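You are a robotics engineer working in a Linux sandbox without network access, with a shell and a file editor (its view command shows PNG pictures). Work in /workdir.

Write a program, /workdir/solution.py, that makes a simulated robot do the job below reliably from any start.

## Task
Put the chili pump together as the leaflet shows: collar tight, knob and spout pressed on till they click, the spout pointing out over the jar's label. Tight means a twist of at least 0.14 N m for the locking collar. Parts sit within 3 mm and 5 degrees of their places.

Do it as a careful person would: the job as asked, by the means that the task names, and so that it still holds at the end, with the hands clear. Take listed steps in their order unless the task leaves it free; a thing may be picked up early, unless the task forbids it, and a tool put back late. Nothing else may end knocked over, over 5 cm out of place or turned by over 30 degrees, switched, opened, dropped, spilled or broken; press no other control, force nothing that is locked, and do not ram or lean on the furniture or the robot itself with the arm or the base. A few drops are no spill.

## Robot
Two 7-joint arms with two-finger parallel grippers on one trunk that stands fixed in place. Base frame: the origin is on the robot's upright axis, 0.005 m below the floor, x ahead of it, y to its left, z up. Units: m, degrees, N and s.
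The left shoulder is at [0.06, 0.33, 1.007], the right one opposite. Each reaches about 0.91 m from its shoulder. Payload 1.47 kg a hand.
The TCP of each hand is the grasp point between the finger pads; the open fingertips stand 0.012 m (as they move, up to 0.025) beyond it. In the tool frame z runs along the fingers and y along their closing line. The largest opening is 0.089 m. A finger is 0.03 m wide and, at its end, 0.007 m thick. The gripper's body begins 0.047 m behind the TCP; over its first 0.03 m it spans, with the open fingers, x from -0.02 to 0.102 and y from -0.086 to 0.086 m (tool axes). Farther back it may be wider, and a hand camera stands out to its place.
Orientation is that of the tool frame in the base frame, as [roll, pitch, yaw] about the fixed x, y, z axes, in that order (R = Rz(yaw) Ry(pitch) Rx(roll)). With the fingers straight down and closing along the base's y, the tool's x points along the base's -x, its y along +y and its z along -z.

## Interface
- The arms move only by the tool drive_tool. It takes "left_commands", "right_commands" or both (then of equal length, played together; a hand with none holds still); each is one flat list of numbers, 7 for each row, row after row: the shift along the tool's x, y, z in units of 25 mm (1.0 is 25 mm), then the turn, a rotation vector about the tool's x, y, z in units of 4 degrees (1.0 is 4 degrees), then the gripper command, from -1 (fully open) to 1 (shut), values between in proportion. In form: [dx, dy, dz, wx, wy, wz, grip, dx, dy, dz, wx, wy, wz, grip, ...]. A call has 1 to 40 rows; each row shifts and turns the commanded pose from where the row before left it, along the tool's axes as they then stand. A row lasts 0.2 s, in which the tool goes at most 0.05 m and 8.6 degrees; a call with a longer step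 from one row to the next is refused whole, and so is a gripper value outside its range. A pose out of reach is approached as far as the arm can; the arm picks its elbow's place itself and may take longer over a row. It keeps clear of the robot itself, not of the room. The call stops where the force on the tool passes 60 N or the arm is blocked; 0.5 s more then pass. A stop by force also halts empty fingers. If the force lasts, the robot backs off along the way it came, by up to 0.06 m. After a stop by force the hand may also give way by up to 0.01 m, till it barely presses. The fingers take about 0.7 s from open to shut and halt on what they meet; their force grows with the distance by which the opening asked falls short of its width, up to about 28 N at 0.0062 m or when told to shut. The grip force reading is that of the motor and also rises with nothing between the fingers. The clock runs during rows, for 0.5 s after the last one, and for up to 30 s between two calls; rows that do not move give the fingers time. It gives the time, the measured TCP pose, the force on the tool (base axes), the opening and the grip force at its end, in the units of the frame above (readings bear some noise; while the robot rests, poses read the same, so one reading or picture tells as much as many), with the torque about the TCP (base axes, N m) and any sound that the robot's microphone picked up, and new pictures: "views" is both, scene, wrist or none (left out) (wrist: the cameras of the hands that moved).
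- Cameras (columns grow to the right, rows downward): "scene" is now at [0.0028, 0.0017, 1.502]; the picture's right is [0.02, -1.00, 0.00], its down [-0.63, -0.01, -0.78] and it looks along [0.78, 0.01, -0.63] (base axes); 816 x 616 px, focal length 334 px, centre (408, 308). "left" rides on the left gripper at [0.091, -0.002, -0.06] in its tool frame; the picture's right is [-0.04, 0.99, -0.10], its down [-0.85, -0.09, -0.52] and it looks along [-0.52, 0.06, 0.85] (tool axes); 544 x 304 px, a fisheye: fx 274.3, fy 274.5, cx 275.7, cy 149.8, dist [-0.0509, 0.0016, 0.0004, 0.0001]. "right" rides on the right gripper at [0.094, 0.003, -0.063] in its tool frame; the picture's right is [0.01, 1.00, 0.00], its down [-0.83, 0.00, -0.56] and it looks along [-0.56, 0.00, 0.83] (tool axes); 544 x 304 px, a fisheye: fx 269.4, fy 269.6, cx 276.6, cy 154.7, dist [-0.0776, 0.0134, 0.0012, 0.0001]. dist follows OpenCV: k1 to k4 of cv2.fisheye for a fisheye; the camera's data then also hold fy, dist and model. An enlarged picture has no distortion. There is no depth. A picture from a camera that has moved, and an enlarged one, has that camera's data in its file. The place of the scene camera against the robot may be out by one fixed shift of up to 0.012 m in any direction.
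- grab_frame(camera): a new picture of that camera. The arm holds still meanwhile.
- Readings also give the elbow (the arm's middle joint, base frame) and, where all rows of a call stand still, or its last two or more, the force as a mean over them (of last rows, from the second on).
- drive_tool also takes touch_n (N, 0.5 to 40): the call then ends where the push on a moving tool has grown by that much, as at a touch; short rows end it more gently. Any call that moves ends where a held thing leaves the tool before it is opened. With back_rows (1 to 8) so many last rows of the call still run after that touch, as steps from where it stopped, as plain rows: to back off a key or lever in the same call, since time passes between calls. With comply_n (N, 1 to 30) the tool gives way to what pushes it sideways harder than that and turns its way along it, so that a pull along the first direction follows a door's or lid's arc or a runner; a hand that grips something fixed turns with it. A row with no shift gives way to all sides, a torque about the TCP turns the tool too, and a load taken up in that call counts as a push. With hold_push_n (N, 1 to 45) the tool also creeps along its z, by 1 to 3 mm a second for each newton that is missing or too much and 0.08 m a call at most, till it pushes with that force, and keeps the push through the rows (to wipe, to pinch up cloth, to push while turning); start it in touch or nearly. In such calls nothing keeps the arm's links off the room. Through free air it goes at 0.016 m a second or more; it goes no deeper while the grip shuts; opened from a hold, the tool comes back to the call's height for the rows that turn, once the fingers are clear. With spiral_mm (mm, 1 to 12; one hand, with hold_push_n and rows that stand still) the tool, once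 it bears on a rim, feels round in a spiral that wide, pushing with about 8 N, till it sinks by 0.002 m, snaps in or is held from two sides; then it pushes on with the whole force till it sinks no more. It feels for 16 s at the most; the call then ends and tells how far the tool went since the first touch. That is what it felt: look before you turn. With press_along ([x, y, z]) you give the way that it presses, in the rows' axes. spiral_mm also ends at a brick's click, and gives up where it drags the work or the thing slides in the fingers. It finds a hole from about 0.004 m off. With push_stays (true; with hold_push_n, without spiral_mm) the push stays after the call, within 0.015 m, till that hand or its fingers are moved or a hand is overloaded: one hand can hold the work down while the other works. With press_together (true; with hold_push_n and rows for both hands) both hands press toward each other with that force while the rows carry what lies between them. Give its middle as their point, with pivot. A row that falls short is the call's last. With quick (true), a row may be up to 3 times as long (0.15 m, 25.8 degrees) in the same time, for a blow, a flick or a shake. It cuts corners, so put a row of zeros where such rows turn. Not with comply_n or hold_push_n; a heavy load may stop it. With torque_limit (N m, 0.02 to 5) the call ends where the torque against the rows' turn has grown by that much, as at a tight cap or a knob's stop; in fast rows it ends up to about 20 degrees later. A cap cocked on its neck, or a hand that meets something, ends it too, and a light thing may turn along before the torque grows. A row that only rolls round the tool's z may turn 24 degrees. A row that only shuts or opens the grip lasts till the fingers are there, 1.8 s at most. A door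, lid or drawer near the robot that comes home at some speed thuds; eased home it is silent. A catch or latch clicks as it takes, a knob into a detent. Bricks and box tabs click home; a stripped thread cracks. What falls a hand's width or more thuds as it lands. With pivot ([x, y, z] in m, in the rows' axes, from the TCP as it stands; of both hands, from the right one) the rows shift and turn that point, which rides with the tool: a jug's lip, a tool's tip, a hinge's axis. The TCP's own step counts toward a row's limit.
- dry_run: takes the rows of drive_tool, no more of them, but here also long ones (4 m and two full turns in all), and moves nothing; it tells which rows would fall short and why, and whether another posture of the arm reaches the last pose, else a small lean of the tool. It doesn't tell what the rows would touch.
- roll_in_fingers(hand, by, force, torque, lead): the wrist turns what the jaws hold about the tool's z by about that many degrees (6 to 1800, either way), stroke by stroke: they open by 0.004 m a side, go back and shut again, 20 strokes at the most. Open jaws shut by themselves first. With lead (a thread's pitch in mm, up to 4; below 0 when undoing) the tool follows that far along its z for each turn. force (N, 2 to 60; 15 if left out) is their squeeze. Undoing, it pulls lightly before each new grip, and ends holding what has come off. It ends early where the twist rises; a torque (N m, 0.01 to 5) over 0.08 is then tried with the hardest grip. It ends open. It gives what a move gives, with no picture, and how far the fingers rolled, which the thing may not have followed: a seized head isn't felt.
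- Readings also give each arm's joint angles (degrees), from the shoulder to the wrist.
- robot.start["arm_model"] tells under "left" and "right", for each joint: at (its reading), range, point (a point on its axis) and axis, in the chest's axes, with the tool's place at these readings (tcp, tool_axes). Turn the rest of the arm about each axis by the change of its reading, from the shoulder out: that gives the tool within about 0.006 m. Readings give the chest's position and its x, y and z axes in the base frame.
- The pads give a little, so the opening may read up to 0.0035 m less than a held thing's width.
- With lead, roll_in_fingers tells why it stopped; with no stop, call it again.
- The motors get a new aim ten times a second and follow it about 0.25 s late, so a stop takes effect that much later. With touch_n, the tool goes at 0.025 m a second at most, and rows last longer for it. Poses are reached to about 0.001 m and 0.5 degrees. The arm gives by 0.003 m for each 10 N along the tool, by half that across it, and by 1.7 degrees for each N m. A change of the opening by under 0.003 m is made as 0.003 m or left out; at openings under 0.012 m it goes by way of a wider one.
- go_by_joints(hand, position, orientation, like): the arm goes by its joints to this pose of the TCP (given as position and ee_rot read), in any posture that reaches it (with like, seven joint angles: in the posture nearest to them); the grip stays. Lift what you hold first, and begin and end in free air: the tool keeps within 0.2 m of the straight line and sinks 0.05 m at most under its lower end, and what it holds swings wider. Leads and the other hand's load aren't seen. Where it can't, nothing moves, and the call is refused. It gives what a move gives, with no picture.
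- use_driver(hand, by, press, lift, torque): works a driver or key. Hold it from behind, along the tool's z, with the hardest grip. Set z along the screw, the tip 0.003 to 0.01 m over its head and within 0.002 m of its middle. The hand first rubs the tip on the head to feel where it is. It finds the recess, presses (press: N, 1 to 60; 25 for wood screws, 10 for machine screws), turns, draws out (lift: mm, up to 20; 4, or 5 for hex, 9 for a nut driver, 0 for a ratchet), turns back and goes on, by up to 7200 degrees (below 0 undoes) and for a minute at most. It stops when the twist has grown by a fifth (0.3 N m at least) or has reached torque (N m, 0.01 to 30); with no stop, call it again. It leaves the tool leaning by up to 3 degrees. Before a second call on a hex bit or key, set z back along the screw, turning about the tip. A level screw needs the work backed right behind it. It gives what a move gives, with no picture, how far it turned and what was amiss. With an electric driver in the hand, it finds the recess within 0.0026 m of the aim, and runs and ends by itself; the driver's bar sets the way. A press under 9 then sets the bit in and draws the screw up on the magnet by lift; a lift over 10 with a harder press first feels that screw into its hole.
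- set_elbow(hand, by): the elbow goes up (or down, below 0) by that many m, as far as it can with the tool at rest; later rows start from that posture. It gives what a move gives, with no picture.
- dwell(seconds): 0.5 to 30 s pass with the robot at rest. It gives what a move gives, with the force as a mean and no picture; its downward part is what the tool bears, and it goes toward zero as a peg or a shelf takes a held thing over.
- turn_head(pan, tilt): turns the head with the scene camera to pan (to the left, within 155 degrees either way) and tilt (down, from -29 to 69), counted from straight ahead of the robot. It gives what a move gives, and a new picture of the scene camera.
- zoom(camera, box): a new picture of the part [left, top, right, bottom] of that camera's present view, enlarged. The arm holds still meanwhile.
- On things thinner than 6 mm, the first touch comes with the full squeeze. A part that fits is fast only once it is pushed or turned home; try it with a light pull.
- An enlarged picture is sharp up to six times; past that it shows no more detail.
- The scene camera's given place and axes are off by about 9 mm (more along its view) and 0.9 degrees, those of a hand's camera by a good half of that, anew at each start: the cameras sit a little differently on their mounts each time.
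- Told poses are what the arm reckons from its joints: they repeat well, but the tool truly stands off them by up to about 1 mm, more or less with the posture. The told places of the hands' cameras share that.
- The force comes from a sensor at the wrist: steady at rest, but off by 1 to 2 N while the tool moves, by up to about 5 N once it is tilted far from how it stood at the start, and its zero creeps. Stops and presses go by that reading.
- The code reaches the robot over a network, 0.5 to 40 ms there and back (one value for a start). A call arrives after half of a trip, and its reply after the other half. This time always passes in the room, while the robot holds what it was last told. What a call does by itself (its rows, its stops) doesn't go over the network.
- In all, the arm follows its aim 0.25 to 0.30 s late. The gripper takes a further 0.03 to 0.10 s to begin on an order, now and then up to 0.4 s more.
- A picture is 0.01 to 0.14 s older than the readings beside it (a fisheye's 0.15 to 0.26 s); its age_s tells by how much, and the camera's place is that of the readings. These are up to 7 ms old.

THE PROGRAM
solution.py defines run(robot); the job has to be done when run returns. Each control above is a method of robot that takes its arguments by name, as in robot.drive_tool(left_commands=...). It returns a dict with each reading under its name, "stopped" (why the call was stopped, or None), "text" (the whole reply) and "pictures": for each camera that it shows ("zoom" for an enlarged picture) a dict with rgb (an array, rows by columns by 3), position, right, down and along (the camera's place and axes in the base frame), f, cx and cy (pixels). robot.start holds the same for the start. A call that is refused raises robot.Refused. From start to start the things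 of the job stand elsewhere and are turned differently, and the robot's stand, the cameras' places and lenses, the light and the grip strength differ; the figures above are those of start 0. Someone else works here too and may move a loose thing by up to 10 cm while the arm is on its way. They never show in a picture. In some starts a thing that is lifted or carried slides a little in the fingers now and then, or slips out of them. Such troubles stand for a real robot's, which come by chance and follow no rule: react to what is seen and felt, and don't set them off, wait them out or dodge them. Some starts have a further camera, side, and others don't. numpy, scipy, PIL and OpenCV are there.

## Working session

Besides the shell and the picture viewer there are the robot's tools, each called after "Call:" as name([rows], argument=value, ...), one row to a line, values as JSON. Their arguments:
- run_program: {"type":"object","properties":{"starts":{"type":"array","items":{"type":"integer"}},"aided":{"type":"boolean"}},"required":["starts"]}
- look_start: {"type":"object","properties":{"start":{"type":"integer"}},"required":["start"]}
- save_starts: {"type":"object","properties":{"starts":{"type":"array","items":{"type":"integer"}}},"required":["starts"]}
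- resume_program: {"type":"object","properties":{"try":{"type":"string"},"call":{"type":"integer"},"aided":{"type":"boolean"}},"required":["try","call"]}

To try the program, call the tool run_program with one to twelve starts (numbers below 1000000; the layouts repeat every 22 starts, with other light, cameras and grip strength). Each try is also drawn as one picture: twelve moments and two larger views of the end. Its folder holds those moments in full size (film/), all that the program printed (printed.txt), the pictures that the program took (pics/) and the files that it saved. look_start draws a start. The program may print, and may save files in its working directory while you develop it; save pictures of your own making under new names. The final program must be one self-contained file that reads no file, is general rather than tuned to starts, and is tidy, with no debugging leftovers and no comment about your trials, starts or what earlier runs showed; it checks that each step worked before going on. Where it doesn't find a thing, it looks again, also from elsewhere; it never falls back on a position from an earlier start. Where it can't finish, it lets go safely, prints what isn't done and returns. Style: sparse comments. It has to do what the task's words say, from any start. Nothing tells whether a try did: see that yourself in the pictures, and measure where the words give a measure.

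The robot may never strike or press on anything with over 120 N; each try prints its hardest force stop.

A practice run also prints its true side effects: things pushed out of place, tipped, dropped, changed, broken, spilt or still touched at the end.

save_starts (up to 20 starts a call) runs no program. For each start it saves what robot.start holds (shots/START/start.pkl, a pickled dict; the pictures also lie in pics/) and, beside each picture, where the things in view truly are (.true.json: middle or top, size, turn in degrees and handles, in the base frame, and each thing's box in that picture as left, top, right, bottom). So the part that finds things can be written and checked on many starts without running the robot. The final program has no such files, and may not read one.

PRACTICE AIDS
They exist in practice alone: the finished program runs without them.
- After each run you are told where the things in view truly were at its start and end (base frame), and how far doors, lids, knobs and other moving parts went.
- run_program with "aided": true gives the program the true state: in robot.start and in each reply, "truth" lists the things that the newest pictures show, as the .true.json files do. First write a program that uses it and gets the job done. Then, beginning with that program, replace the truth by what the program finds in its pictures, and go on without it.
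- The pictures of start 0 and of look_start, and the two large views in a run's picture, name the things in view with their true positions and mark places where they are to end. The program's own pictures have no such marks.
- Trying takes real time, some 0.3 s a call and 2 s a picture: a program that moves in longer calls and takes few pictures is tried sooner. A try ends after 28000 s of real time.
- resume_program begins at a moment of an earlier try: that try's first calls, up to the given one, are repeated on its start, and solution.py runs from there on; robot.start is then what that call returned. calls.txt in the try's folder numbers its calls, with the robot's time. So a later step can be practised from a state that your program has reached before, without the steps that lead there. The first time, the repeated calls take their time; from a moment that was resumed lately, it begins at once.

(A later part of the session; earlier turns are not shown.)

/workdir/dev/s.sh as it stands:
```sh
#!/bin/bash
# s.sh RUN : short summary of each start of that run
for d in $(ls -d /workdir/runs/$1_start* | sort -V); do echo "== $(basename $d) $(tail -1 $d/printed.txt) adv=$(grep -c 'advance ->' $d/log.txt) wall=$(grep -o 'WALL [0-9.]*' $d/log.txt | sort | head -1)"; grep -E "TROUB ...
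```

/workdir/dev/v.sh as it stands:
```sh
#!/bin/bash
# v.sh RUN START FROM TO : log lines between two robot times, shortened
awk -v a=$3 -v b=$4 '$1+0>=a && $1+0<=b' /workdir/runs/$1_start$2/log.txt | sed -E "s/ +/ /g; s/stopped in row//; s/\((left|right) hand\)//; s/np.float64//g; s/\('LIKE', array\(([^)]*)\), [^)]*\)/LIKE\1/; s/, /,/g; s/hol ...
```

Call:
run_program(starts=[142,150,1047,1068,1039,1117,1099,1097,1005,1012,1008,1104])

```text
start 142: the program ran to its end; ended at 767 s after 578 calls; force stops 0; side effects: none; picture: runs/053_start142/film.png
truly, at the start (base frame, m): pump jar middle [0.692, 0.164, 0.807], turned 66.0 degrees; pump body middle [0.714, -0.018, 0.835], turned -27.0 degrees; pump plunger middle [0.717, -0.138, 0.804], turned -107.0 degrees; locking collar middle [0.58, -0.029, 0.764], turned -4.0 degrees; plunger knob middle [0.616, -0.165, 0.766], turned -54.0 degrees; pump spout middle [0.708, -0.255, 0.758], turned -71.0 degrees; pump parts board middle [0.671, -0.12, 0.761], turned -87.0 degrees
truly, at the end (base frame, m): pump jar middle [0.693, 0.164, 0.807], turned 66.0 degrees; pump body middle [0.694, 0.165, 0.842], turned 66.0 degrees; pump plunger middle [0.671, 0.175, 0.923], turned -115.0 degrees; locking collar middle [0.671, 0.175, 0.919], turned 65.0 degrees; plunger knob middle [0.671, 0.175, 0.973], turned -19.0 degrees; pump spout middle [0.754, 0.139, 0.91], turned 66.0 degrees
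The pump is put together.

start 150: the program ran to its end; ended at 490 s after 439 calls; force stops 0; side effects: none; picture: runs/053_start150/film.png
truly, at the start (base frame, m): pump jar middle [0.683, 0.198, 0.799], turned 87.0 degrees; pump body middle [0.693, 0.085, 0.815], turned -92.0 degrees; pump plunger middle [0.723, -0.132, 0.796], turned -21.0 degrees; locking collar middle [0.684, -0.205, 0.756], turned 107.0 degrees; plunger knob middle [0.594, -0.154, 0.758], turned 114.0 degrees; pump spout middle [0.802, -0.195, 0.745], turned 151.0 degrees; pump parts board middle [0.68, -0.108, 0.754], turned -95.0 degrees
truly, at the end (base frame, m): pump jar middle [0.683, 0.199, 0.799], turned 87.0 degrees; pump body middle [0.683, 0.199, 0.834], turned 86.0 degrees; pump plunger middle [0.723, -0.132, 0.796], turned -21.0 degrees; locking collar middle [0.684, -0.205, 0.756], turned 107.0 degrees; plunger knob middle [0.594, -0.154, 0.758], turned 114.0 degrees; pump spout middle [0.802, -0.195, 0.745], turned 151.0 degrees
Stopped: there is no clear way.
Not done: plunger, collar, knob, spout.

start 1047: the program ran to its end; ended at 755 s after 540 calls; force stops 0; side effects: none; picture: runs/053_start1047/film.png
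truly, at the start (base frame, m): pump jar middle [0.614, 0.053, 0.797], turned 127.0 degrees; pump body middle [0.605, -0.096, 0.825], turned -87.0 degrees; pump plunger middle [0.659, -0.197, 0.794], turned 169.0 degrees; locking collar middle [0.705, -0.225, 0.754], turned -155.0 degrees; plunger knob middle [0.602, -0.188, 0.756], turned -48.0 degrees; pump spout middle [0.579, -0.355, 0.743], turned 169.0 degrees; pump parts board middle [0.613, -0.18, 0.752], turned -86.0 degrees
truly, at the end (base frame, m): pump jar middle [0.617, 0.051, 0.797], turned 126.0 degrees; pump body middle [0.617, 0.051, 0.832], turned 126.0 degrees; pump plunger middle [0.596, 0.037, 0.913], turned -172.0 degrees; locking collar middle [0.596, 0.037, 0.909], turned -116.0 degrees; plunger knob middle [0.596, 0.037, 0.963], turned -129.0 degrees; pump spout middle [0.669, 0.089, 0.9], turned 126.0 degrees
The pump is put together.

start 1068: the program ran to its end; ended at 714 s after 533 calls; force stops 0; side effects: none; picture: runs/053_start1068/film.png
truly, at the start (base frame, m): pump jar middle [0.653, 0.182, 0.808], turned -117.0 degrees; pump body middle [0.616, -0.024, 0.837], turned 81.0 degrees; pump plunger middle [0.671, -0.123, 0.806], turned 18.0 degrees; locking collar middle [0.59, -0.161, 0.765], turned -81.0 degrees; plunger knob middle [0.74, -0.09, 0.757], turned -1.0 degrees; pump spout middle [0.748, -0.233, 0.754], turned -7.0 degrees
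truly, at the end (base frame, m): pump jar middle [0.657, 0.181, 0.808], turned -118.0 degrees; pump body middle [0.657, 0.181, 0.844], turned -118.0 degrees; pump plunger middle [0.679, 0.169, 0.925], turned 35.0 degrees; locking collar middle [0.679, 0.169, 0.92], turned -47.0 degrees; plunger knob middle [0.679, 0.169, 0.974], turned 15.0 degrees; pump spout middle [0.599, 0.211, 0.911], turned -118.0 degrees
The pump is put together.

start 1039: the program ran to its end; ended at 669 s after 510 calls; force stops 0; side effects: none; picture: runs/053_start1039/film.png
truly, at the start (base frame, m): pump jar middle [0.644, 0.246, 0.806], turned -9.0 degrees; pump body middle [0.689, 0.036, 0.835], turned -127.0 degrees; pump plunger middle [0.694, -0.081, 0.804], turned -55.0 degrees; locking collar middle [0.55, -0.018, 0.753], turned -112.0 degrees; plunger knob middle [0.595, -0.177, 0.765], turned -73.0 degrees; pump spout middle [0.72, -0.182, 0.759], turned 31.0 degrees
truly, at the end (base frame, m): pump jar middle [0.652, 0.247, 0.806], turned -15.0 degrees; pump body middle [0.652, 0.246, 0.842], turned -14.0 degrees; pump plunger middle [0.658, 0.271, 0.923], turned -39.0 degrees; locking collar middle [0.658, 0.271, 0.919], turned -90.0 degrees; plunger knob middle [0.658, 0.271, 0.973], turned -12.0 degrees; pump spout middle [0.635, 0.184, 0.91], turned -15.0 degrees
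The pump is put together.

start 1117: the program ran to its end; ended at 644 s after 513 calls; force stops 0; side effects: none; picture: runs/053_start1117/film.png
truly, at the start (base frame, m): pump jar middle [0.659, 0.332, 0.799], turned 90.0 degrees; pump body middle [0.614, 0.148, 0.827], turned 148.0 degrees; pump plunger middle [0.664, 0.082, 0.796], turned -83.0 degrees; locking collar middle [0.529, 0.085, 0.756], turned 118.0 degrees; pump spout middle [0.635, 0.003, 0.754], turned 17.0 degrees; pump parts board middle [0.617, 0.094, 0.753], turned -81.0 degrees
truly, at the end (base frame, m): pump jar middle [0.657, 0.332, 0.799], turned 90.0 degrees; pump body middle [0.657, 0.331, 0.834], turned 90.0 degrees; pump plunger middle [0.632, 0.331, 0.915], turned -70.0 degrees; locking collar middle [0.632, 0.331, 0.911], turned 140.0 degrees; plunger knob middle [0.632, 0.331, 0.965], turned 14.0 degrees; pump spout middle [0.722, 0.332, 0.902], turned 90.0 degrees
The pump is put together.

start 1099: the program ran to its end; ended at 849 s after 622 calls; force stops 0; side effects: none; picture: runs/053_start1099/film.png
truly, at the start (base frame, m): pump jar middle [0.64, 0.215, 0.804], turned 158.0 degrees; pump body middle [0.632, 0.038, 0.832], turned -133.0 degrees; pump plunger middle [0.67, -0.069, 0.801], turned -78.0 degrees; locking collar middle [0.57, -0.038, 0.761], turned 44.0 degrees; plunger knob middle [0.692, -0.13, 0.763], turned 62.0 degrees; pump spout middle [0.616, -0.252, 0.75], turned 120.0 degrees; pump parts board middle [0.627, -0.045, 0.758], turned -95.0 degrees
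truly, at the end (base frame, m): pump jar middle [0.644, 0.214, 0.804], turned 159.0 degrees; pump body middle [0.644, 0.215, 0.839], turned 159.0 degrees; pump plunger middle [0.636, 0.191, 0.92], turned -55.0 degrees; locking collar middle [0.635, 0.191, 0.916], turned 134.0 degrees; plunger knob middle [0.636, 0.191, 0.97], turned 40.0 degrees; pump spout middle [0.668, 0.275, 0.907], turned 158.0 degrees
The pump is put together.

start 1097: the program ran to its end; ended at 807 s after 581 calls; force stops 0; side effects: none; picture: runs/053_start1097/film.png
truly, at the start (base frame, m): pump jar middle [0.718, 0.147, 0.808], turned 26.0 degrees; pump body middle [0.625, -0.068, 0.836], turned 177.0 degrees; pump plunger middle [0.639, -0.166, 0.805], turned 109.0 degrees; locking collar middle [0.528, -0.148, 0.765], turned 165.0 degrees; plunger knob middle [0.571, -0.19, 0.767], turned -74.0 degrees; pump spout middle [0.701, -0.206, 0.754], turned 19.0 degrees; pump parts board middle [0.603, -0.132, 0.763], turned -109.0 degrees
truly, at the end (base frame, m): pump jar middle [0.719, 0.147, 0.808], turned 26.0 degrees; pump body middle [0.719, 0.147, 0.843], turned 26.0 degrees; pump plunger middle [0.708, 0.17, 0.924], turned 133.0 degrees; locking collar middle [0.708, 0.17, 0.92], turned 175.0 degrees; plunger knob middle [0.708, 0.17, 0.974], turned -3.0 degrees; pump spout middle [0.747, 0.089, 0.911], turned 25.0 degrees
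The pump is put together.

start 1005: the program ran to its end; ended at 816 s after 594 calls; force stops 0; side effects: none; picture: runs/053_start1005/film.png
truly, at the start (base frame, m): pump jar middle [0.665, 0.035, 0.806], turned 82.0 degrees; pump body middle [0.707, -0.176, 0.835], turned 10.0 degrees; pump plunger middle [0.738, -0.28, 0.804], turned 124.0 degrees; locking collar middle [0.629, -0.287, 0.763], turned -87.0 degrees; plunger knob middle [0.628, -0.355, 0.765], turned 173.0 degrees; pump spout middle [0.773, -0.383, 0.757], turned -64.0 degrees; pump parts board middle [0.701, -0.249, 0.761], turned -106.0 degrees
truly, at the end (base frame, m): pump jar middle [0.665, 0.035, 0.806], turned 82.0 degrees; pump body middle [0.666, 0.034, 0.842], turned 82.0 degrees; pump plunger middle [0.642, 0.038, 0.923], turned 162.0 degrees; locking collar middle [0.641, 0.038, 0.918], turned -90.0 degrees; plunger knob middle [0.642, 0.038, 0.972], turned 150.0 degrees; pump spout middle [0.73, 0.025, 0.909], turned 82.0 degrees
The pump is put together.

start 1012: the program ran to its end; ended at 687 s after 513 calls; force stops 0; side effects: none; picture: runs/053_start1012/film.png
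truly, at the start (base frame, m): pump jar middle [0.643, 0.178, 0.808], turned 117.0 degrees; pump body middle [0.649, -0.017, 0.836], turned -94.0 degrees; pump plunger middle [0.686, -0.109, 0.805], turned -11.0 degrees; locking collar middle [0.55, -0.161, 0.765], turned 146.0 degrees; plunger knob middle [0.6, -0.224, 0.757], turned 2.0 degrees; pump spout middle [0.699, -0.23, 0.758], turned -84.0 degrees; pump parts board middle [0.643, -0.084, 0.762], turned -96.0 degrees
truly, at the end (base frame, m): pump jar middle [0.649, 0.174, 0.808], turned 115.0 degrees; pump body middle [0.649, 0.174, 0.843], turned 116.0 degrees; pump plunger middle [0.626, 0.163, 0.924], turned -2.0 degrees; locking collar middle [0.626, 0.163, 0.92], turned 128.0 degrees; plunger knob middle [0.626, 0.163, 0.974], turned -34.0 degrees; pump spout middle [0.708, 0.202, 0.911], turned 115.0 degrees
The pump is put together.

start 1008: the program ran to its end; ended at 900 s after 645 calls; force stops 0; side effects: none; picture: runs/053_start1008/film.png
truly, at the start (base frame, m): pump jar middle [0.63, 0.151, 0.799], turned 87.0 degrees; pump body middle [0.64, 0.033, 0.813], turned -98.0 degrees; pump plunger middle [0.666, -0.166, 0.796], turned -89.0 degrees; locking collar middle [0.638, -0.232, 0.756], turned 142.0 degrees; plunger knob middle [0.54, -0.178, 0.758], turned -121.0 degrees; pump spout middle [0.749, -0.245, 0.745], turned 151.0 degrees
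truly, at the end (base frame, m): pump jar middle [0.632, 0.15, 0.799], turned 86.0 degrees; pump body middle [0.632, 0.149, 0.834], turned 86.0 degrees; pump plunger middle [0.607, 0.151, 0.915], turned -62.0 degrees; locking collar middle [0.607, 0.151, 0.911], turned -147.0 degrees; plunger knob middle [0.607, 0.151, 0.965], turned -140.0 degrees; pump spout middle [0.697, 0.145, 0.902], turned 86.0 degrees
The pump is put together.

start 1104: the program ran to its end; ended at 761 s after 567 calls; force stops 0; side effects: none; picture: runs/053_start1104/film.png
truly, at the start (base frame, m): pump jar middle [0.715, 0.149, 0.805], turned 136.0 degrees; pump body middle [0.695, -0.054, 0.834], turned -155.0 degrees; pump plunger middle [0.744, -0.171, 0.803], turned -25.0 degrees; locking collar middle [0.687, -0.178, 0.762], turned 142.0 degrees; plunger knob middle [0.612, -0.253, 0.764], turned 85.0 degrees; pump spout middle [0.705, -0.301, 0.756], turned -146.0 degrees; pump parts board middle [0.7, -0.147, 0.76], turned -94.0 degrees
truly, at the end (base frame, m): pump jar middle [0.715, 0.147, 0.805], turned 137.0 degrees; pump body middle [0.716, 0.147, 0.841], turned 137.0 degrees; pump plunger middle [0.699, 0.128, 0.922], turned -148.0 degrees; locking collar middle [0.699, 0.128, 0.917], turned -151.0 degrees; plunger knob middle [0.699, 0.128, 0.971], turned 56.0 degrees; pump spout middle [0.76, 0.194, 0.908], turned 137.0 degrees
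The pump is put together.
```

```bash
cd /workdir; dev/s.sh 053; dev/v.sh 053 150 200 330 190 | tail -70
```

```text
== 053_start142 The pump is put together. adv=15 wall=
== 053_start150 Not done: plunger, collar, knob, spout. adv=3 wall=WALL 
 342.9 NOWAY w027
 345.9 NOWAY w027
 345.9 TROUBLE in travel there is no clear way
 349.1 NOWAY w029
 352.2 NOWAY w029
 352.2 TROUBLE in travel there is no clear way
 356.4 NOWAY w031
 359.2 NOWAY w031
== 053_start1005 The pump is put together. adv=15 wall=WALL 0.012
== 053_start1008 The pump is put together. adv=15 wall=
 356.9 r heard: thud stopped in row 21 (right hand): the held thing left the tool
 356.9 TROUBLE in travel the plunger is not in the fingers
== 053_start1012 The pump is put together. adv=13 wall=WALL 0.097
== 053_start1039 The pump is put together. adv=13 wall=WALL 0.054
== 053_start1047 The pump is put together. adv=13 wall=WALL 0.073
== 053_start1068 The pump is put together. adv=14 wall=WALL 0.064
== 053_start1097 The pump is put together. adv=15 wall=WALL 0.078
== 053_start1099 The pump is put together. adv=15 wall=WALL 0.046
 565.0 TROUBLE in travel the spout is not in the fingers
== 053_start1104 The pump is put together. adv=13 wall=WALL 0.062
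 241.5 r heard: thud stopped in row 18 (right hand): the held thing left the tool
 241.5 TROUBLE in travel the plunger is not in the fingers
== 053_start1117 The pump is put together. adv=13 wall=
 231.1 . r 17 [0.6967,0.0991,0.9239] [165.8,-19.5,77.7] F [-0.4,0.6,0.1] M [-0.1,-0.07,-0.04] w 0.044
 231.1 check -> jar 0.76 [0.6837 0.1978 0.7356] lean 0.0@-58 x@87.6 tint 1.00 d014 0.1s
 231.1 check -> body 0.83 [0.6928 0.0301 0.7539] lean 42.0@88 x@-92.0 tint 1.00 d015 0.1s
 233.0 . r 4 [0.7041,0.1051,0.9013] [165.8,-19.4,77.7] F [-0.5,0.2,0.3] M [-0.05,-0.06,-0.03] w 0.044
 236.2 . r 13 {touch_n: 5} [0.7148,0.1139,0.8693] [165.8,-19.4,77.7] F [-0.3,0.2,0.3] M [-0.05,-0.04,-0.02] w 0.044
 237.3 . r 2 [0.7148,0.1146,0.8698] [166.0,-19.0,77.7] F [0.7,0.6,0.3] M [-0.06,0.08,0.0] w 0.0312
 241.1 . r 16 [0.7117,0.008,0.9127] [179.4,-60.1,68.7] F [-0.3,0.4,-4.4] M [-0.11,-0.13,-0.04] w 0.0312
 241.1 look_at_load -> 0.75 [0.6935 0.0218 0.7702] lean 0.6@118 x@-92.2 d016 0.2s
 241.1 place w016
 241.1 place -> ([ 0.6277 -0.3545 0.8805] lean 119.5@-110 x@-109.9,np.False_) 9.1s
 241.1 set_down 
 241.1 travel right [ 0.6277 -0.3545 0.9155] lean 119.5@-110 x@-109.9
 252.2 . r 0 LIKE[-25.,59.,62.,95.,13.,12.,-77.] [0.7119,0.0081,0.9129] [179.4,-60.1,68.7] F [-0.3,0.1,-4.0] M [-0.12,-0.1,-0.01] w 0.0312
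 253.2 . r 0 LIKE[-21.,55.,58.,94.,28.,14.,-88.] [0.7122,0.0078,0.9125] [179.2,-60.1,68.8] F [0.1,0.5,-4.4] M [-0.12,-0.09,0.01] w 0.0312
 261.8 . r 40 [0.6112,-0.1909,1.1927] [179.8,-60.6,-23.1] F [-0.8,0.4,-4.5] M [-0.08,-0.01,0.04] w 0.0312
 270.3 . r 40 [0.6278,-0.3546,0.9154] [179.8,-60.5,-109.5] F [-0.4,0.1,-4.5] M [0.09,0.06,0.1] w 0.0312
 270.3 look_at_load -> 0.56 [ 0.6476 -0.3692 0.7719] lean 0.2@61 x@89.4 d017 0.2s
 274.0 . r 18 {touch_n: 4} [0.6281,-0.3539,0.8807] [-179.6,-60.4,-110.0] F [0.2,0.5,-3.3] M [0.04,0.08,0.08] w 0.0312  14 : TOUCH
 275.1 . r 7 {touch_n: 4} [0.6281,-0.3538,0.8806] [-179.6,-60.4,-110.0] F [0.0,0.0,-3.1] M [0.03,0.08,0.08] w 0.0312  3 : TOUCH
 276.2 . r 2 [0.6281,-0.3538,0.8807] [-179.6,-60.4,-110.0] F [0.0,0.0,-0.4] M [0.03,0.03,0.04] w 0.044
 278.2 . r 7 [0.6456,-0.3046,0.9101] [-179.6,-60.4,-110.0] F [0.4,0.4,-0.1] M [0.04,0.05,0.01] w 0.044
 278.2 advance -> (body,False,array([ 0.567 ,-0.0143,0.2762,1.8253])) 22.5s
 278.2 advance body
 278.2 check -> jar 0.77 [0.6829 0.1983 0.7356] lean 0.0@-70 x@87.6 tint 1.00 d018 0.1s
 278.2 check -> body 0.81 [ 0.6486 -0.3688 0.7371] lean 0.0@-50 x@89.5 tint 1.00 d019 0.1s
 278.2 pick w019
 278.2 pick -> (right,(3.95),[ 0.6226 -0.3713 0.8836] lean 140.0@70 x@-110.5,[0.6568 0.1967 0.8981] lean 140.0@68 x@-112.4) 0.1s
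 279.7 . r 2 [0.6456,-0.3046,0.91] [-179.6,-60.4,-110.0] F [0.2,0.5,-0.2] M [0.02,0.03,0.04] w 0.044
 279.7 travel right [ 0.6091 -0.4074 0.9295] lean 140.0@70 x@-110.5
 286.3 . r 30 [0.6086,-0.4066,0.9297] [-179.7,39.8,-110.4] F [-0.4,0.0,0.1] M [-0.03,-0.07,-0.03] w 0.044
 286.3 check -> body 0.82 [ 0.6491 -0.3687 0.737 ] lean 0.0@-77 x@89.2 tint 1.00 d020 0.1s
 287.9 . r 4 [0.615,-0.3926,0.9096] [180.0,40.3,-110.5] F [-0.3,0.5,-0.1] M [-0.07,-0.07,-0.04] w 0.044
 291.0 . r 13 {touch_n: 5} [0.6232,-0.3705,0.8842] [-179.8,39.8,-110.9] F [-0.2,0.4,0.1] M [-0.08,-0.05,-0.02] w 0.044
 292.2 . r 2 [0.6237,-0.3706,0.8842] [-179.9,39.8,-111.0] F [-0.4,0.1,-0.2] M [0.03,-0.01,-0.07] w 0.0312
 293.9 . r 6 [0.6231,-0.3715,0.9191] [179.6,40.1,-111.4] F [-0.2,0.4,-4.4] M [-0.06,0.04,-0.02] w 0.0312
 293.9 look_at_load -> 0.69 [ 0.6496 -0.3694 0.7718] lean 0.1@-124 x@89.4 d021 0.2s
 293.9 place w021
 293.9 place -> ([0.6564 0.1972 0.8989] lean 140.0@67 x@-113.2,np.True_) 0.0s
 293.9 travel right [0.6564 0.1972 1.0239] lean 140.0@67 x@-113.2
 295.4 . r 0 LIKE[-139.,-61.,92.,103.,94.,108.,54.] [0.6232,-0.3718,0.9188] [179.6,40.0,-111.4] F [-0.1,0.3,-3.3] M [-0.1,0.08,0.01] w 0.0312
 304.0 . r 40 [0.6338,0.177,1.0234] [179.5,40.3,-113.4] F [0.0,0.4,-4.7] M [0.0,0.03,0.0] w 0.0312
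 305.9 . r 7 [0.6564,0.1972,1.0235] [179.5,40.3,-113.3] F [-0.5,0.1,-4.7] M [0.03,-0.02,-0.03] w 0.0312
 305.9 align 
 307.6 . r 4 [0.6577,0.197,1.0254] [-179.5,43.7,-115.8] F [-0.2,0.0,-4.2] M [-0.01,0.06,0.0] w 0.0312
 309.4 . r 5 [0.6576,0.1959,1.0273] [179.1,46.9,-111.3] F [-0.4,0.4,-4.4] M [-0.06,0.02,-0.04] w 0.0312
 309.4 align -> [0.6578 0.1957 0.9012] lean 133.3@70 x@-110.7 d022 0.6s
 317.9 . r 38 {touch_n: 5} [0.6566,0.1946,0.9165] [179.6,46.3,-110.4] F [-0.2,0.3,-4.6] M [-0.03,0.03,-0.02] w 0.0312
 317.9 align 
 319.1 . r 2 [0.6571,0.1955,0.9157] [-179.3,46.5,-110.1] F [-0.2,0.5,-4.0] M [-0.11,0.06,-0.03] w 0.0312
 319.1 align -> [0.6572 0.1959 0.9015] lean 133.4@69 x@-110.3 d023 0.2s
 319.1 sink 
 321.8 . r 13 {touch_n: 3.5} [0.6573,0.1958,0.9019] [-179.6,47.0,-110.3] F [-0.5,0.2,-3.2] M [0.06,-0.14,-0.04] w 0.0308  10 : TOUCH
 322.9 . r 6 {touch_n: 3.5} [0.6575,0.196,0.9019] [-179.6,47.0,-110.4] F [-0.4,-0.3,-2.7] M [0.1,0.11,0.01] w 0.0308  3 : TOUCH
 322.9 sink -> (True,(0.0004)) 0.0s
 324.1 . r 2 [0.6576,0.196,0.9019] [-179.7,47.0,-110.4] F [-0.3,0.5,-0.4] M [-0.04,-0.07,-0.03] w 0.0435
 325.8 . r 6 [0.6412,0.1554,0.9427] [-179.7,47.0,-110.4] F [-0.2,0.4,0.1] M [-0.08,-0.05,-0.03] w 0.0435
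 325.8 advance -> (body,False,array([ 0.0005,0.0005,0.3886,-0.1715])) 2.1s
 325.8 advance body
 325.8 check -> jar 0.70 [0.6855 0.1982 0.737 ] lean 0.0@-30 x@86.8 tint 1.00 d024 0.1s
 325.8 check -> body 0.81 [0.6852 0.199 0.7544] lean 0.0@-20 x@86.9 tint 1.00 d025 0.1s
 325.8 advance -> (body,True,array([ 0.0008,0.0011,0.1106,-0.5687])) 0.5s
 325.8 advance plunger
 325.8 check -> body 0.80 [0.685 0.1989 0.7546] lean 0.0@-18 x@86.9 tint 1.00 d026 0.1s
 325.8 check -> plunger 0.72 [ 0.7247 -0.1323 0.747 ] lean 0.0@-46 x@0.0 tint 1.00 d027 0.0s
 325.8 pick w027
 325.8 pick -> (left,(1.52),[ 0.7213 -0.1263 0.8433] lean 140.0@-60 x@120.0,[0.6579 0.1936 0.9638] lean 140.0@72 x@-108.1) 0.4s
 328.8 . l 2 [0.3398,0.3303,1.1455] [174.0,29.4,128.2] F [0.2,-0.1,-0.6] M [-0.03,-0.01,0.0] w 0.0196 WALL -0.116
 328.8 travel left [ 0.702 -0.0929 0.8892] lean 140.0@-60 x@120.0
 328.8 travel right [ 0.3399 -0.33 1.147 ] lean 155.0@47 x@-132.8
 329.9 . r 0 LIKE[-102.,-62.,107.,82.,107.,65.,98.] [0.6413,0.1552,0.9429] [-179.8,47.1,-110.6] F [-0.4,-0.2,-0.1] M [-0.01,-0.07,-0.02] w 0.0435
```

```bash
cd /workdir && cat src/g_plan.py; cat dev/why.py
```

```text
# ---------------------------------------------------------------- choosing grasps and ways

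SPARE = 0.012  # the fingers open this much wider than a part
STANDOFF, LIFT = 0.06, 0.035


class Grasps:
    """Tool poses in a part's frame, with the width that each grips and a cost."""

    def __init__(self, rows):
        self.poses, self.widths, self.costs = (np.array(column) for column in zip(*rows))

    def __getitem__(self, kept):
        return Grasps(zip(self.poses[kept], self.widths[kept], self.costs[kept]))

    def cheapest(self, cost, count):
        """So many of the cheapest grasps for each direction of the hand."""
        directions = np.unique(self.poses[:, :3, :3].round(3) + 0, axis=0, return_inverse=True)[1].ravel()
        order = np.argsort(cost)[:max(1, np.isfinite(cost).sum())]
        return self[np.concatenate([order[directions[order] == k][:count] for k in np.unique(directions)])]

    def free(self):
        return Grasps(zip(self.poses, self.widths, 0 * self.costs))


def pinches(handle, width, half_length, depths, azimuths, extra=lambda azimuth: 0):
    """The ways to pinch a cylinder that lies along the handle's z."""
    line = np.outer(np.linspace(-half_length, half_length, 15), UP)
    for tilt, aside, depth in itertools.product(range(-140, 141, 10), (-0.008, -0.004, 0, 0.004, 0.008), depths):
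        pad = turn('y', tilt) @ DOWN @ shift(aside, 0, depth)
        x, _, z = apply(inv(pad), line).T
        covered = np.mean((np.abs(x) < 0.0135) & (z < -0.001) & (z > -0.04))
        cost = 3 * (1 - covered) ** 2 + 15 * abs(aside) + 0.3 * (1 - depth / max(depths))
        for azimuth in azimuths:
            yield handle @ turn('z', azimuth) @ pad @ shift(z=-fingertip(width)), width, cost + extra(azimuth)


def opened(width):
    return gripper(round((width + SPARE) * 1000))


@functools.lru_cache(None)
def grasps_of(name):
    shallow = (0.003, 0.0055, 0.008)
    if name == 'body':  # it swings in the fingers unless they close along its long side
        rows = pinches(shift(0, BARREL_Y, 0.143), 0.032, 0.019, (0.012, 0.02), range(0, 360, 20),
                       lambda azimuth: 7 * abs(np.sin(np.radians(azimuth))))
    elif name == 'spout':
        tube = pose(rotation(swing(UP, SPOUT_PATH[6] - SPOUT_PATH[5])), SPOUT_PATH[5:7].mean(0))
        rows = [*pinches(shift(z=0.012), 0.022, 0.008, (0.001, *shallow), np.add.outer((0, 180), (-30, -15, 0, 15, 30, 90)).ravel()),
                *pinches(tube, 0.010, 0.012, (0.003,), (-9, 9, 171, 189), lambda azimuth: 3)]
    else:
        height, width, half_length, depths = {'plunger': (0.088, 0.008, 0.012, (0.004, 0.008, 0.014)),
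                                              'collar': (0.011, 0.044, 0.008, shallow),
                                              'knob': (0.011, 0.036, 0.007, shallow)}[name]
        rows = pinches(shift(z=height), width, half_length, depths, [0])
    return Grasps([row for row in rows if SHAPES[name].distance(apply(row[0], opened(row[1]).points)).min() > 0.003])


def twins(name, T):
    """The poses that look the same as this one."""
    if name not in ROUND:
        return T[None]
    start = heading(T[2]) if abs(T[2, 2]) < 0.9 else 0
    return T @ spins(start + np.arange(0, 360, 15))


class Options:
    """Tool poses and costs: a row for each pose of a part, a column for each grasp. The costs are hopeful till checked."""

    def __init__(self, tools, cost, widths):
        self.tools, self.cost, self.widths = tools, cost, widths
        self.checked = np.zeros(cost.shape, bool)

    def joined(self, other):
        return Options(np.vstack([self.tools, other.tools]), np.vstack([self.cost, other.cost]), self.widths)


class Choice:
    def __init__(self, cost=np.inf, arm=None, tools=(), width=None, slack=0):
        self.cost, self.arm, self.tools, self.width, self.slack = cost, arm, tools, width, slack


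def best_of(choices, complaint):
    best = min(choices, key=lambda choice: choice.cost)
    if not best.arm:
        raise Trouble(complaint)
    return best


class Planner:
    def __init__(self, world, arms):
        self.world, self.arms, self.chance = world, arms, np.random.default_rng(0)
        self.tried = []  # tool poses already used on this part: a second try is better made another way

    def options(self, arm, name, poses, grasps, rise=LIFT, extra=0, slack=0):
        """Grasps of a part in several poses, with room to rise from there. Slack uses up the margins."""
        tools = poses[:, None] @ grasps.poses
        cost = np.where(tools[..., 2, 2] < -0.25 + 0.15 * slack, grasps.costs + np.reshape(extra, (-1, 1)), np.inf)
        for move, ease, weight in ((lambda T: T, 0, 0.6), (lambda T: shift(z=rise) @ T, 0.2, 0.4), (backed, 0.4, 0.01)):
            left = np.isfinite(cost)
            cost[left] += weight * arm.strain(move(tools[left]), ease + 0.5 * slack)
        for ends in (tools[left], backed(tools[left])):
            cost[left] += np.where(self.world.forearm_clear(arm, ends, self.world.tall(name)), 0, np.inf)
        for tool in self.tried:
            cost[left] += (norm(tools[left][:, :3] - tool[:3]).max(1) < 0.35) * (norm(tools[left][:, :3, 3] - tool[:3, 3]) < 0.015)
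        for width in np.unique(grasps.widths):
            left = np.isfinite(cost) & (grasps.widths == width)
            free = self.world.hand_clearance(closing(tools[left], width), opened(width).corners, self.world.besides(name))
            cost[left] += np.where(free > 0.001 - 0.004 * slack, np.maximum(1 - free / 0.004, 0) ** 2, np.inf)
        return Options(tools, cost, grasps.widths)

    def tightness(self, name, tool, width, slack=0):
        """A cost for how close the opened hand comes to things on its way in."""
        way = np.array([backed(tool, distance) for distance in (0, 0.012, 0.03, STANDOFF)])
        free = self.world.hand_clearance(way, opened(width).points, self.world.besides(name))
        if free.min() < 0.001 - 0.004 * slack:
            return np.inf
        return 1.5 * max(1 - free[1:].min() / 0.01, 0) ** 2 + 2 * max(1 - free[0] / 0.0025, 0)

    def choose(self, arm, name, *stages, slack=0):
        """The grasp that is cheapest over all the stages, with its tool pose in each. Only the leaders are checked."""
        for _ in range(300):
            totals = sum(stage.cost.min(0) for stage in stages)
            leaders = [column for column in np.argsort(totals)[:6] if np.isfinite(totals[column])]
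            cells = [(stage, (stage.cost[:, column].argmin(), column)) for column in leaders for stage in stages]
            if not leaders:
                break
            if all(stage.checked[cell] for stage, cell in cells[:len(stages)]):
                tools = [stage.tools[cell] for stage, cell in cells[:len(stages)]]
                return Choice(totals[leaders[0]], arm, tools, stages[0].widths[leaders[0]], slack)
            for stage, cell in cells:
                if not stage.checked[cell]:
                    stage.cost[cell] += self.tightness(name, stage.tools[cell], stage.widths[cell[1]], slack)
                    stage.checked[cell] = True
        return Choice()

    def at_pump(self, arm, name, grasps, slack=0):
        return self.options(arm, name, twins(name, self.world.seat(name)), grasps, self.world.rise(name), 0, slack)

    def settled(self, name, options):
        """The options' costs, after a check of them all."""
        for width in np.unique(options.widths):
            left = np.isfinite(options.cost) & (options.widths == width)
            free = [self.world.hand_clearance(some, opened(width).points, self.world.besides(name))
                    for some in np.array_split(options.tools[left], 1 + left.sum() // 300)]
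            options.cost[left] += np.where(np.concatenate(free) > 0.0015, 0, np.inf)
        return options.cost

    def stopovers(self, name):
        """Poses in which the part may be let go on the table, and what it costs to bring it from there to the pump."""
        shape, grasps = SHAPES[name], grasps_of(name)
        spots, crowding = self.world.handy_spots(name, self.arms)
        places = np.array([shift(*spot) @ spins(range(0, 360, 15)) for spot in spots])
        if name == 'spout':  # stood on its tube a little past upright, it tips over to its other side
            stands = {side * 99: {side * 99: 0, side * 160: 2, side * 169: 3} for side in (1, -1)}
        elif name in ROUND and self.world.things[name].pose[2, 2] < 0.7:
            stands = {a: {a + tip: abs(a) / 30 + abs(tip) / 5 for tip in (0, -9, 9)} for a in (0, 90, -90)}
        else:
            stands = {0: {0: 0}}
        stances = np.array([resting(shape, turn('y', a)) for a in stands])
        low = np.array([apply(stances @ closing(grasp, width), opened(width).corners)[..., 2].min(1).max()
                        for grasp, width in zip(grasps.poses, grasps.widths)])
        useless = np.isinf(np.min([self.at_pump(arm, name, grasps).cost for arm in self.arms], axis=(0, 1)))
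        grasps = grasps.cheapest(np.where(low > 0.002, grasps.costs + useless, np.inf), 2)
        poses = (places @ stances[:, None, None]).reshape(-1, 4, 4)
        looks = poses[:, :3, 2 * (name in ROUND):].reshape(len(poses), -1)
        alike = norm(looks[:, None] - looks) < 0.002
        releases = [(k, resting(shape, turn('y', a)), extra) for k, stand in enumerate(stands.values()) for a, extra in stand.items()]
        stops = shift(z=0.003) @ np.array([places @ T for _, T, _ in releases]).reshape(-1, 4, 4)
        picks = [self.settled(name, self.options(arm, name, poses, grasps)) for arm in self.arms]
        drops = [self.options(arm, name, stops, grasps.free()).cost for arm in self.arms]
        ends = [self.settled(name, self.at_pump(arm, name, grasps.free())).min(0) for arm in self.arms]
        for _ in range(4):
            onward = np.min([pick + end for pick, end in zip(picks, ends)], axis=(0, 2))
            onward = np.where(alike, onward, np.inf).min(1).reshape(len(stands), *places.shape[:2])
            onward = np.minimum(onward + 2, (onward + np.roll(onward, 1, -1) + np.roll(onward, -1, -1)) / 3)
            costs = np.ravel([onward[k] + 1.5 + extra + (1 + extra) * crowding[:, None] for k, _, extra in releases])
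            ends = [np.minimum(end, (drop + costs[:, None]).min(0)) for end, drop in zip(ends, drops)]
        return stops[np.isfinite(costs)], costs[np.isfinite(costs)]

    def route(self, name, holds, picks, slack=0):
        """The best way to the pump with one of these grasps or, if that is awkward, to a stopover."""
        ends = {arm: self.at_pump(arm, name, grasps, slack) for arm, grasps in holds.items()}
        choices = [self.choose(arm, name, *picks[arm], ends[arm], slack=slack) for arm in holds]
        if min(choice.cost for choice in choices) > (9 if name == 'spout' else 4) + 4 * slack:
            poses, costs = self.stopovers(name)
            for arm, grasps in holds.items():
                stops = ends[arm].joined(self.options(arm, name, poses, grasps, LIFT, costs, slack))
                choices.append(self.choose(arm, name, *picks[arm], stops, slack=slack))
        return min(choices, key=lambda choice: choice.cost)

    def pick(self, name, slack=0):
        """How to take a part so that it can be brought on its way; if need be, with less margin."""
        self.world.rest_on_table(name)
        part, grasps, holds, picks = self.world.things[name], grasps_of(name), {}, {}
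        for arm in self.arms:
            cost = self.options(arm, name, twins(name, part.pose), grasps, slack=slack).cost.min(0)
            if name == 'body':
                cost += arm.strain(lifted(part) @ grasps.poses, slack)
            kept = grasps.cheapest(cost, 8)
            holds[arm], picks[arm] = kept.free(), [self.options(arm, name, twins(name, part.pose), kept, slack=slack)]
        choice = self.route(name, holds, picks, slack)
        if not choice.arm and slack >= 1:
            raise Lost(f'no hand can take the {name}')
        return choice if choice.arm else self.pick(name, slack + 0.5)

    def place(self, load):
        """The tool pose at which to set the held part down, and whether that is on the pump."""
        grasp = turn('z', -90 - heading(load.grasp[:3, 1])) @ load.grasp if load.name in ROUND else load.grasp
        choice = self.route(load.name, {load.arm: Grasps([(grasp, load.width, 0)])}, {load.arm: []}, 1)
        tool, = best_of([choice], f'the {load.name} cannot be brought to the pump').tools
        return tool, norm((tool @ inv(load.grasp) - self.world.seat(load.name))[:3, 3]) < 0.001

    def lay_aside(self, load):
        """The tool pose at which to lay the held part on a free spot nearby."""
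        spots, _ = self.world.free_spots(load.name)
        spots = spots[np.argsort(norm(spots - self.world.things[load.name].at))[:60:6]]
        poses = np.array([shift(*spot) @ resting(SHAPES[load.name], spin @ tilt)
                          for spot in spots for tilt in rests(load.name) for spin in spins(range(0, 360, 20))])
        options = self.options(load.arm, load.name, poses, Grasps([(load.grasp, load.width, 0)]), slack=1)
        return best_of([self.choose(load.arm, load.name, options, slack=1)], f'there is no room for the {load.name}').tools[0]

    def elbow_room(self, arm, angles, tools):
        """Postures to pass through first, so that the arm then follows the tools within its ranges and clear of the walls."""
        track = [arm.swings(angles).reshape(-1, 7)]
        for tool in tools[::2]:
            track.append(arm.follow(track[-1], tool))
        spines = arm.chain(np.vstack(track))[0].reshape(len(track), -1, 2, 6, 3)
        track = np.reshape(track, (len(track), -1, 2, 7))
        rooms, leeways = inside(self.world.walls, spines).min(-1) - ARM_RADIUS, arm.leeway(track)
        fine = (rooms > min(rooms[0, 0, 0] - 0.003, 0)) & (leeways > min(leeways[0, 0, 0] - 0.5, 1))
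        possible = np.logical_and.accumulate(fine[0] & (leeways[0] >= min(leeways[0, 0, 0], 7))) & fine.all(0)
        possible &= np.abs(np.diff(track, axis=0)).max((0, 3)) < 15  # no whirl through a singular posture
        excesses = [norm(spines[-1, :, :, 2] - arm.posture(tools[-1])[0]) / 0.14, np.abs(track[-1, :, :, 2]) / 60, (15 - leeways[-1]) / 6]
        cost = (0.3 * np.arange(len(possible))[:, None] + (np.maximum(excesses, 0) ** 2).sum(0)
                + (np.maximum(0.05 - rooms, 0) ** 2).mean(0) / 0.02 ** 2)
        steps, side = np.unravel_index(np.where(possible, cost, np.inf).argmin(), cost.shape)
        return track[0, 1:steps + 1, side] if possible.any() else None

    def routes(self, arm, a, b, laden):
        """Key coordinates from a to b, the best first. A load is carried low; an empty hand keeps well over things."""
        low, span = min(a[2], b[2]), norm((b - a)[:2])
        wanted = 0.04 if laden else max(min(max(a[2], b[2]), self.world.level + 0.3) - low, 0)
        share, spin, found = abs((b[2] > a[2]) - min(0.15 / (span + 1e-6), 0.5)), wrap(b[6] - a[6]), []
        for lap, lift, hop, pull, lean, sag in itertools.product((0, 1), (wanted, 0, 0.08, 0.13, 0.2, 0.28), (0, 0.035, 0.09),
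                                                                 (0, 0.06, 0.13, 0.22), (1, 0), {False, laden}):
            keys = np.array([a, a, b, b])
            keys[2:, 6] = a[6] + spin - 360 * lap * np.sign(spin)
            outward = keys[1:3, :2] - arm.shoulder[:2]
            keys[1:3, :2] -= pull * unit(outward) * (norm(outward)[:, None] > 0.4)
            keys[1:3, 2] = np.maximum(keys[1:3, 2] + hop, low + lift)
            keys[1:3, 3:6] *= lean
            keys = np.insert(keys, 2, keys[1] + share * (keys[2] - keys[1]), 0)
            keys[2, 2] = keys[1:4, 2].min() if sag else keys[2, 2]
            height = (keys[2, 2] if laden else keys[1:4, 2].min()) - low
            detour = (2 + 4 * laden) * pull + 0.36 * lap + 0.2 * (1 - lean) + 1.2 * abs(height - wanted)
            found.append((norm(np.diff(keys[:, :3], axis=0)).sum() + detour, keys))
        return [keys for _, keys in sorted(found, key=lambda route: route[0])]

    def way(self, arm, angles, start, goal, points, things, upright, laden):
        """Postures to begin with, and tool poses from start to goal that keep the points, which ride with the tool, clear."""
        world = self.world
        ends = world.hand_clearance(np.array([start, goal]), points, things) - 0.003
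        routes = self.routes(arm, coordinates(start, upright), coordinates(goal, upright), laden)
        for care, keys in itertools.product((1, 0.4), routes):
            tools = traced(keys, upright)
            fine = np.isfinite(arm.strain(tools, 1)) & world.forearm_clear(arm, tools, things)
            first = fine.argmax()
            if first < 30 / care and fine[first:].all() and arm.posture(tools[first])[5] * arm.roll_sign * angles[6] > -120 ** 2:
                some = tools[::3]
                wanted = np.min([end + 0.15 * care * norm(some[:, :3, 3] - T[:3, 3]) for end, T in zip(ends, (start, goal))], 0)
                if all((world.hand_clearance(some[k::4], points, things) > np.minimum(wanted[k::4], 0.022 * care)).all() for k in range(4)):
                    postures = self.elbow_room(arm, angles, tools)
                    if postures is not None:
                        return postures, tools
        raise NoWay('there is no clear way')

    def way_back(self, arm, angles, home, points, things):
        """Postures that lead a cornered arm, by its joints, back to where it rested."""
        world = self.world
        shares = np.linspace(0, 1, 3 * int(np.abs(home - angles).max() / 15) + 7)[:, None]
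        for spread in np.linspace(0, 45, 400):
            track = angles + shares * (home - angles) + np.sin(np.pi * shares) * self.chance.normal(0, spread, 7)
            spines, _, tools = arm.chain(track)
            rooms = np.c_[world.hand_clearance(tools, points, things), inside(world.walls, spines).min(1) - ARM_RADIUS,
                          world.clearance(spines[:, 2:] - 0.05 * UP, things).min(1), arm.leeway(track) / 200, arm.room(tools),
                          np.c_[spines[:, 4:, 0], tools[:, 0, 3]].min(1) - arm.shoulder[0] - 0.08]
            if (rooms > np.minimum(rooms[[0, -1]].min(0) - 0.002, 0.03)).all():
                return track[3::3]
        raise NoWay('there is no way back')


def backed(tools, distance=STANDOFF):
    return tools @ shift(z=-distance)


def closing(tools, width):
    """Where the opened hand would reach as far as the fingertips do once they are closed on the part."""
    return tools @ shift(z=fingertip(width) - fingertip(width + SPARE))


def lifted(part):
    """The part's pose when just picked up. The body is also stood upright, about its lowest point."""
    if part.name != 'body':
        return shift(z=LIFT) @ part.pose
    points = part.point(part.shape.points)
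    low = points[points[:, 2] < points[:, 2].min() + 0.004].mean(0)
    T = shift(*low) @ pose(rotation(swing(part.pose[:3, 2], UP))) @ shift(*-low) @ part.pose
    return shift(z=LIFT + points[:, 2].min() - apply(T, part.shape.points)[:, 2].min()) @ T


def coordinates(tool, upright):
    """Place, lean and spin of a tool pose; upright is the tool's turn when there is neither lean nor spin."""
    R = tool[:3, :3] @ upright[:3, :3].T
    lean = swing(UP, R[:, 2])
    return np.r_[tool[:3, 3], lean, heading(rotation(-lean) @ R[:, 0])]


def traced(keys, upright):
    """Tool poses along the key coordinates, about 5 mm or 1.5 degrees apart."""
    rows = [keys[0]]
    for a, b in zip(keys, keys[1:]):
        change = b - a
        steps = max(norm(change[:3]) / 0.005, (np.degrees(norm(change[3:6])) + abs(change[6])) / 1.5)
        rows += list(np.linspace(a, b, int(np.ceil(steps)) + 1)[1:])
    rows = np.array(rows)
    tools = spins(rows[:, 6]) @ upright
    tools[:, :3, :3], tools[:, :3, 3] = rotation(rows[:, 3:6]) @ tools[:, :3, :3], rows[:, :3]
    return tools
from t2 import *
import collections
def why(W,arm,angles,start,goal,points,things,upright,*a):
    P=Planner(W,[arm]); tr=globals()['traced']; seen=[]
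    def traced(k,u):
        t=tr(k,u); seen.append((k,t)); return t
    Planner.way.__globals__['traced']=traced
    try: r=P.way(arm,angles,start,goal,points,things,upright,*a); print('OK',len(seen),len(r[0]))
    except Trouble: print('none')
    print('angles',angles,'start',np.round(arm.posture(start)[2:],3),'goal',np.round(arm.posture(goal)[2:],3),'ends',W.hand_clearance(np.array([start,goal]),points,things))
    rng=lambda m:''.join('x' if b.any() else '.' for b in np.array_split(m,24))
    for k,t in seen[:3]+seen[3::max(1,len(seen)//12)]:
        _,_,st,tw,be,ro=arm.posture(t); c=W.hand_clearance(t,points,things)
        print(f"up{k[1,2]-k[0,2]:.2f} pull{norm(k[1,:2]-k[0,:2]):.2f} spin{k[-1,6]-k[0,6]:4.0f} n{len(t)}",rng(np.isinf(arm.strain(t,1))),rng(~W.forearm_clear(arm,t,things)),rng(c<.022),f"st {st.min():.2f}-{st.max():.3f} tw {tw.max():.0f} be {be.min():.0f}-{be.max():.0f} ro {abs(ro).max():.0f} c {c.min():.3f}")
if __name__=='__main__':
    d=glob.glob(f'/workdir/runs/{sys.argv[1]}')[0]; s=int(d.split('start')[-1]); W=loadworld(f'{d}/w{sys.argv[2]}_way.pkl'); n,angles,start,goal,points,names,a=pickle.load(open(f'{d}/y{sys.argv[2]}.pkl','rb'))
    why(W,getarms(s%22)[n=='right'],angles,start,goal,points,[W.things[k] for k in names if k in W.things],*a)
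```

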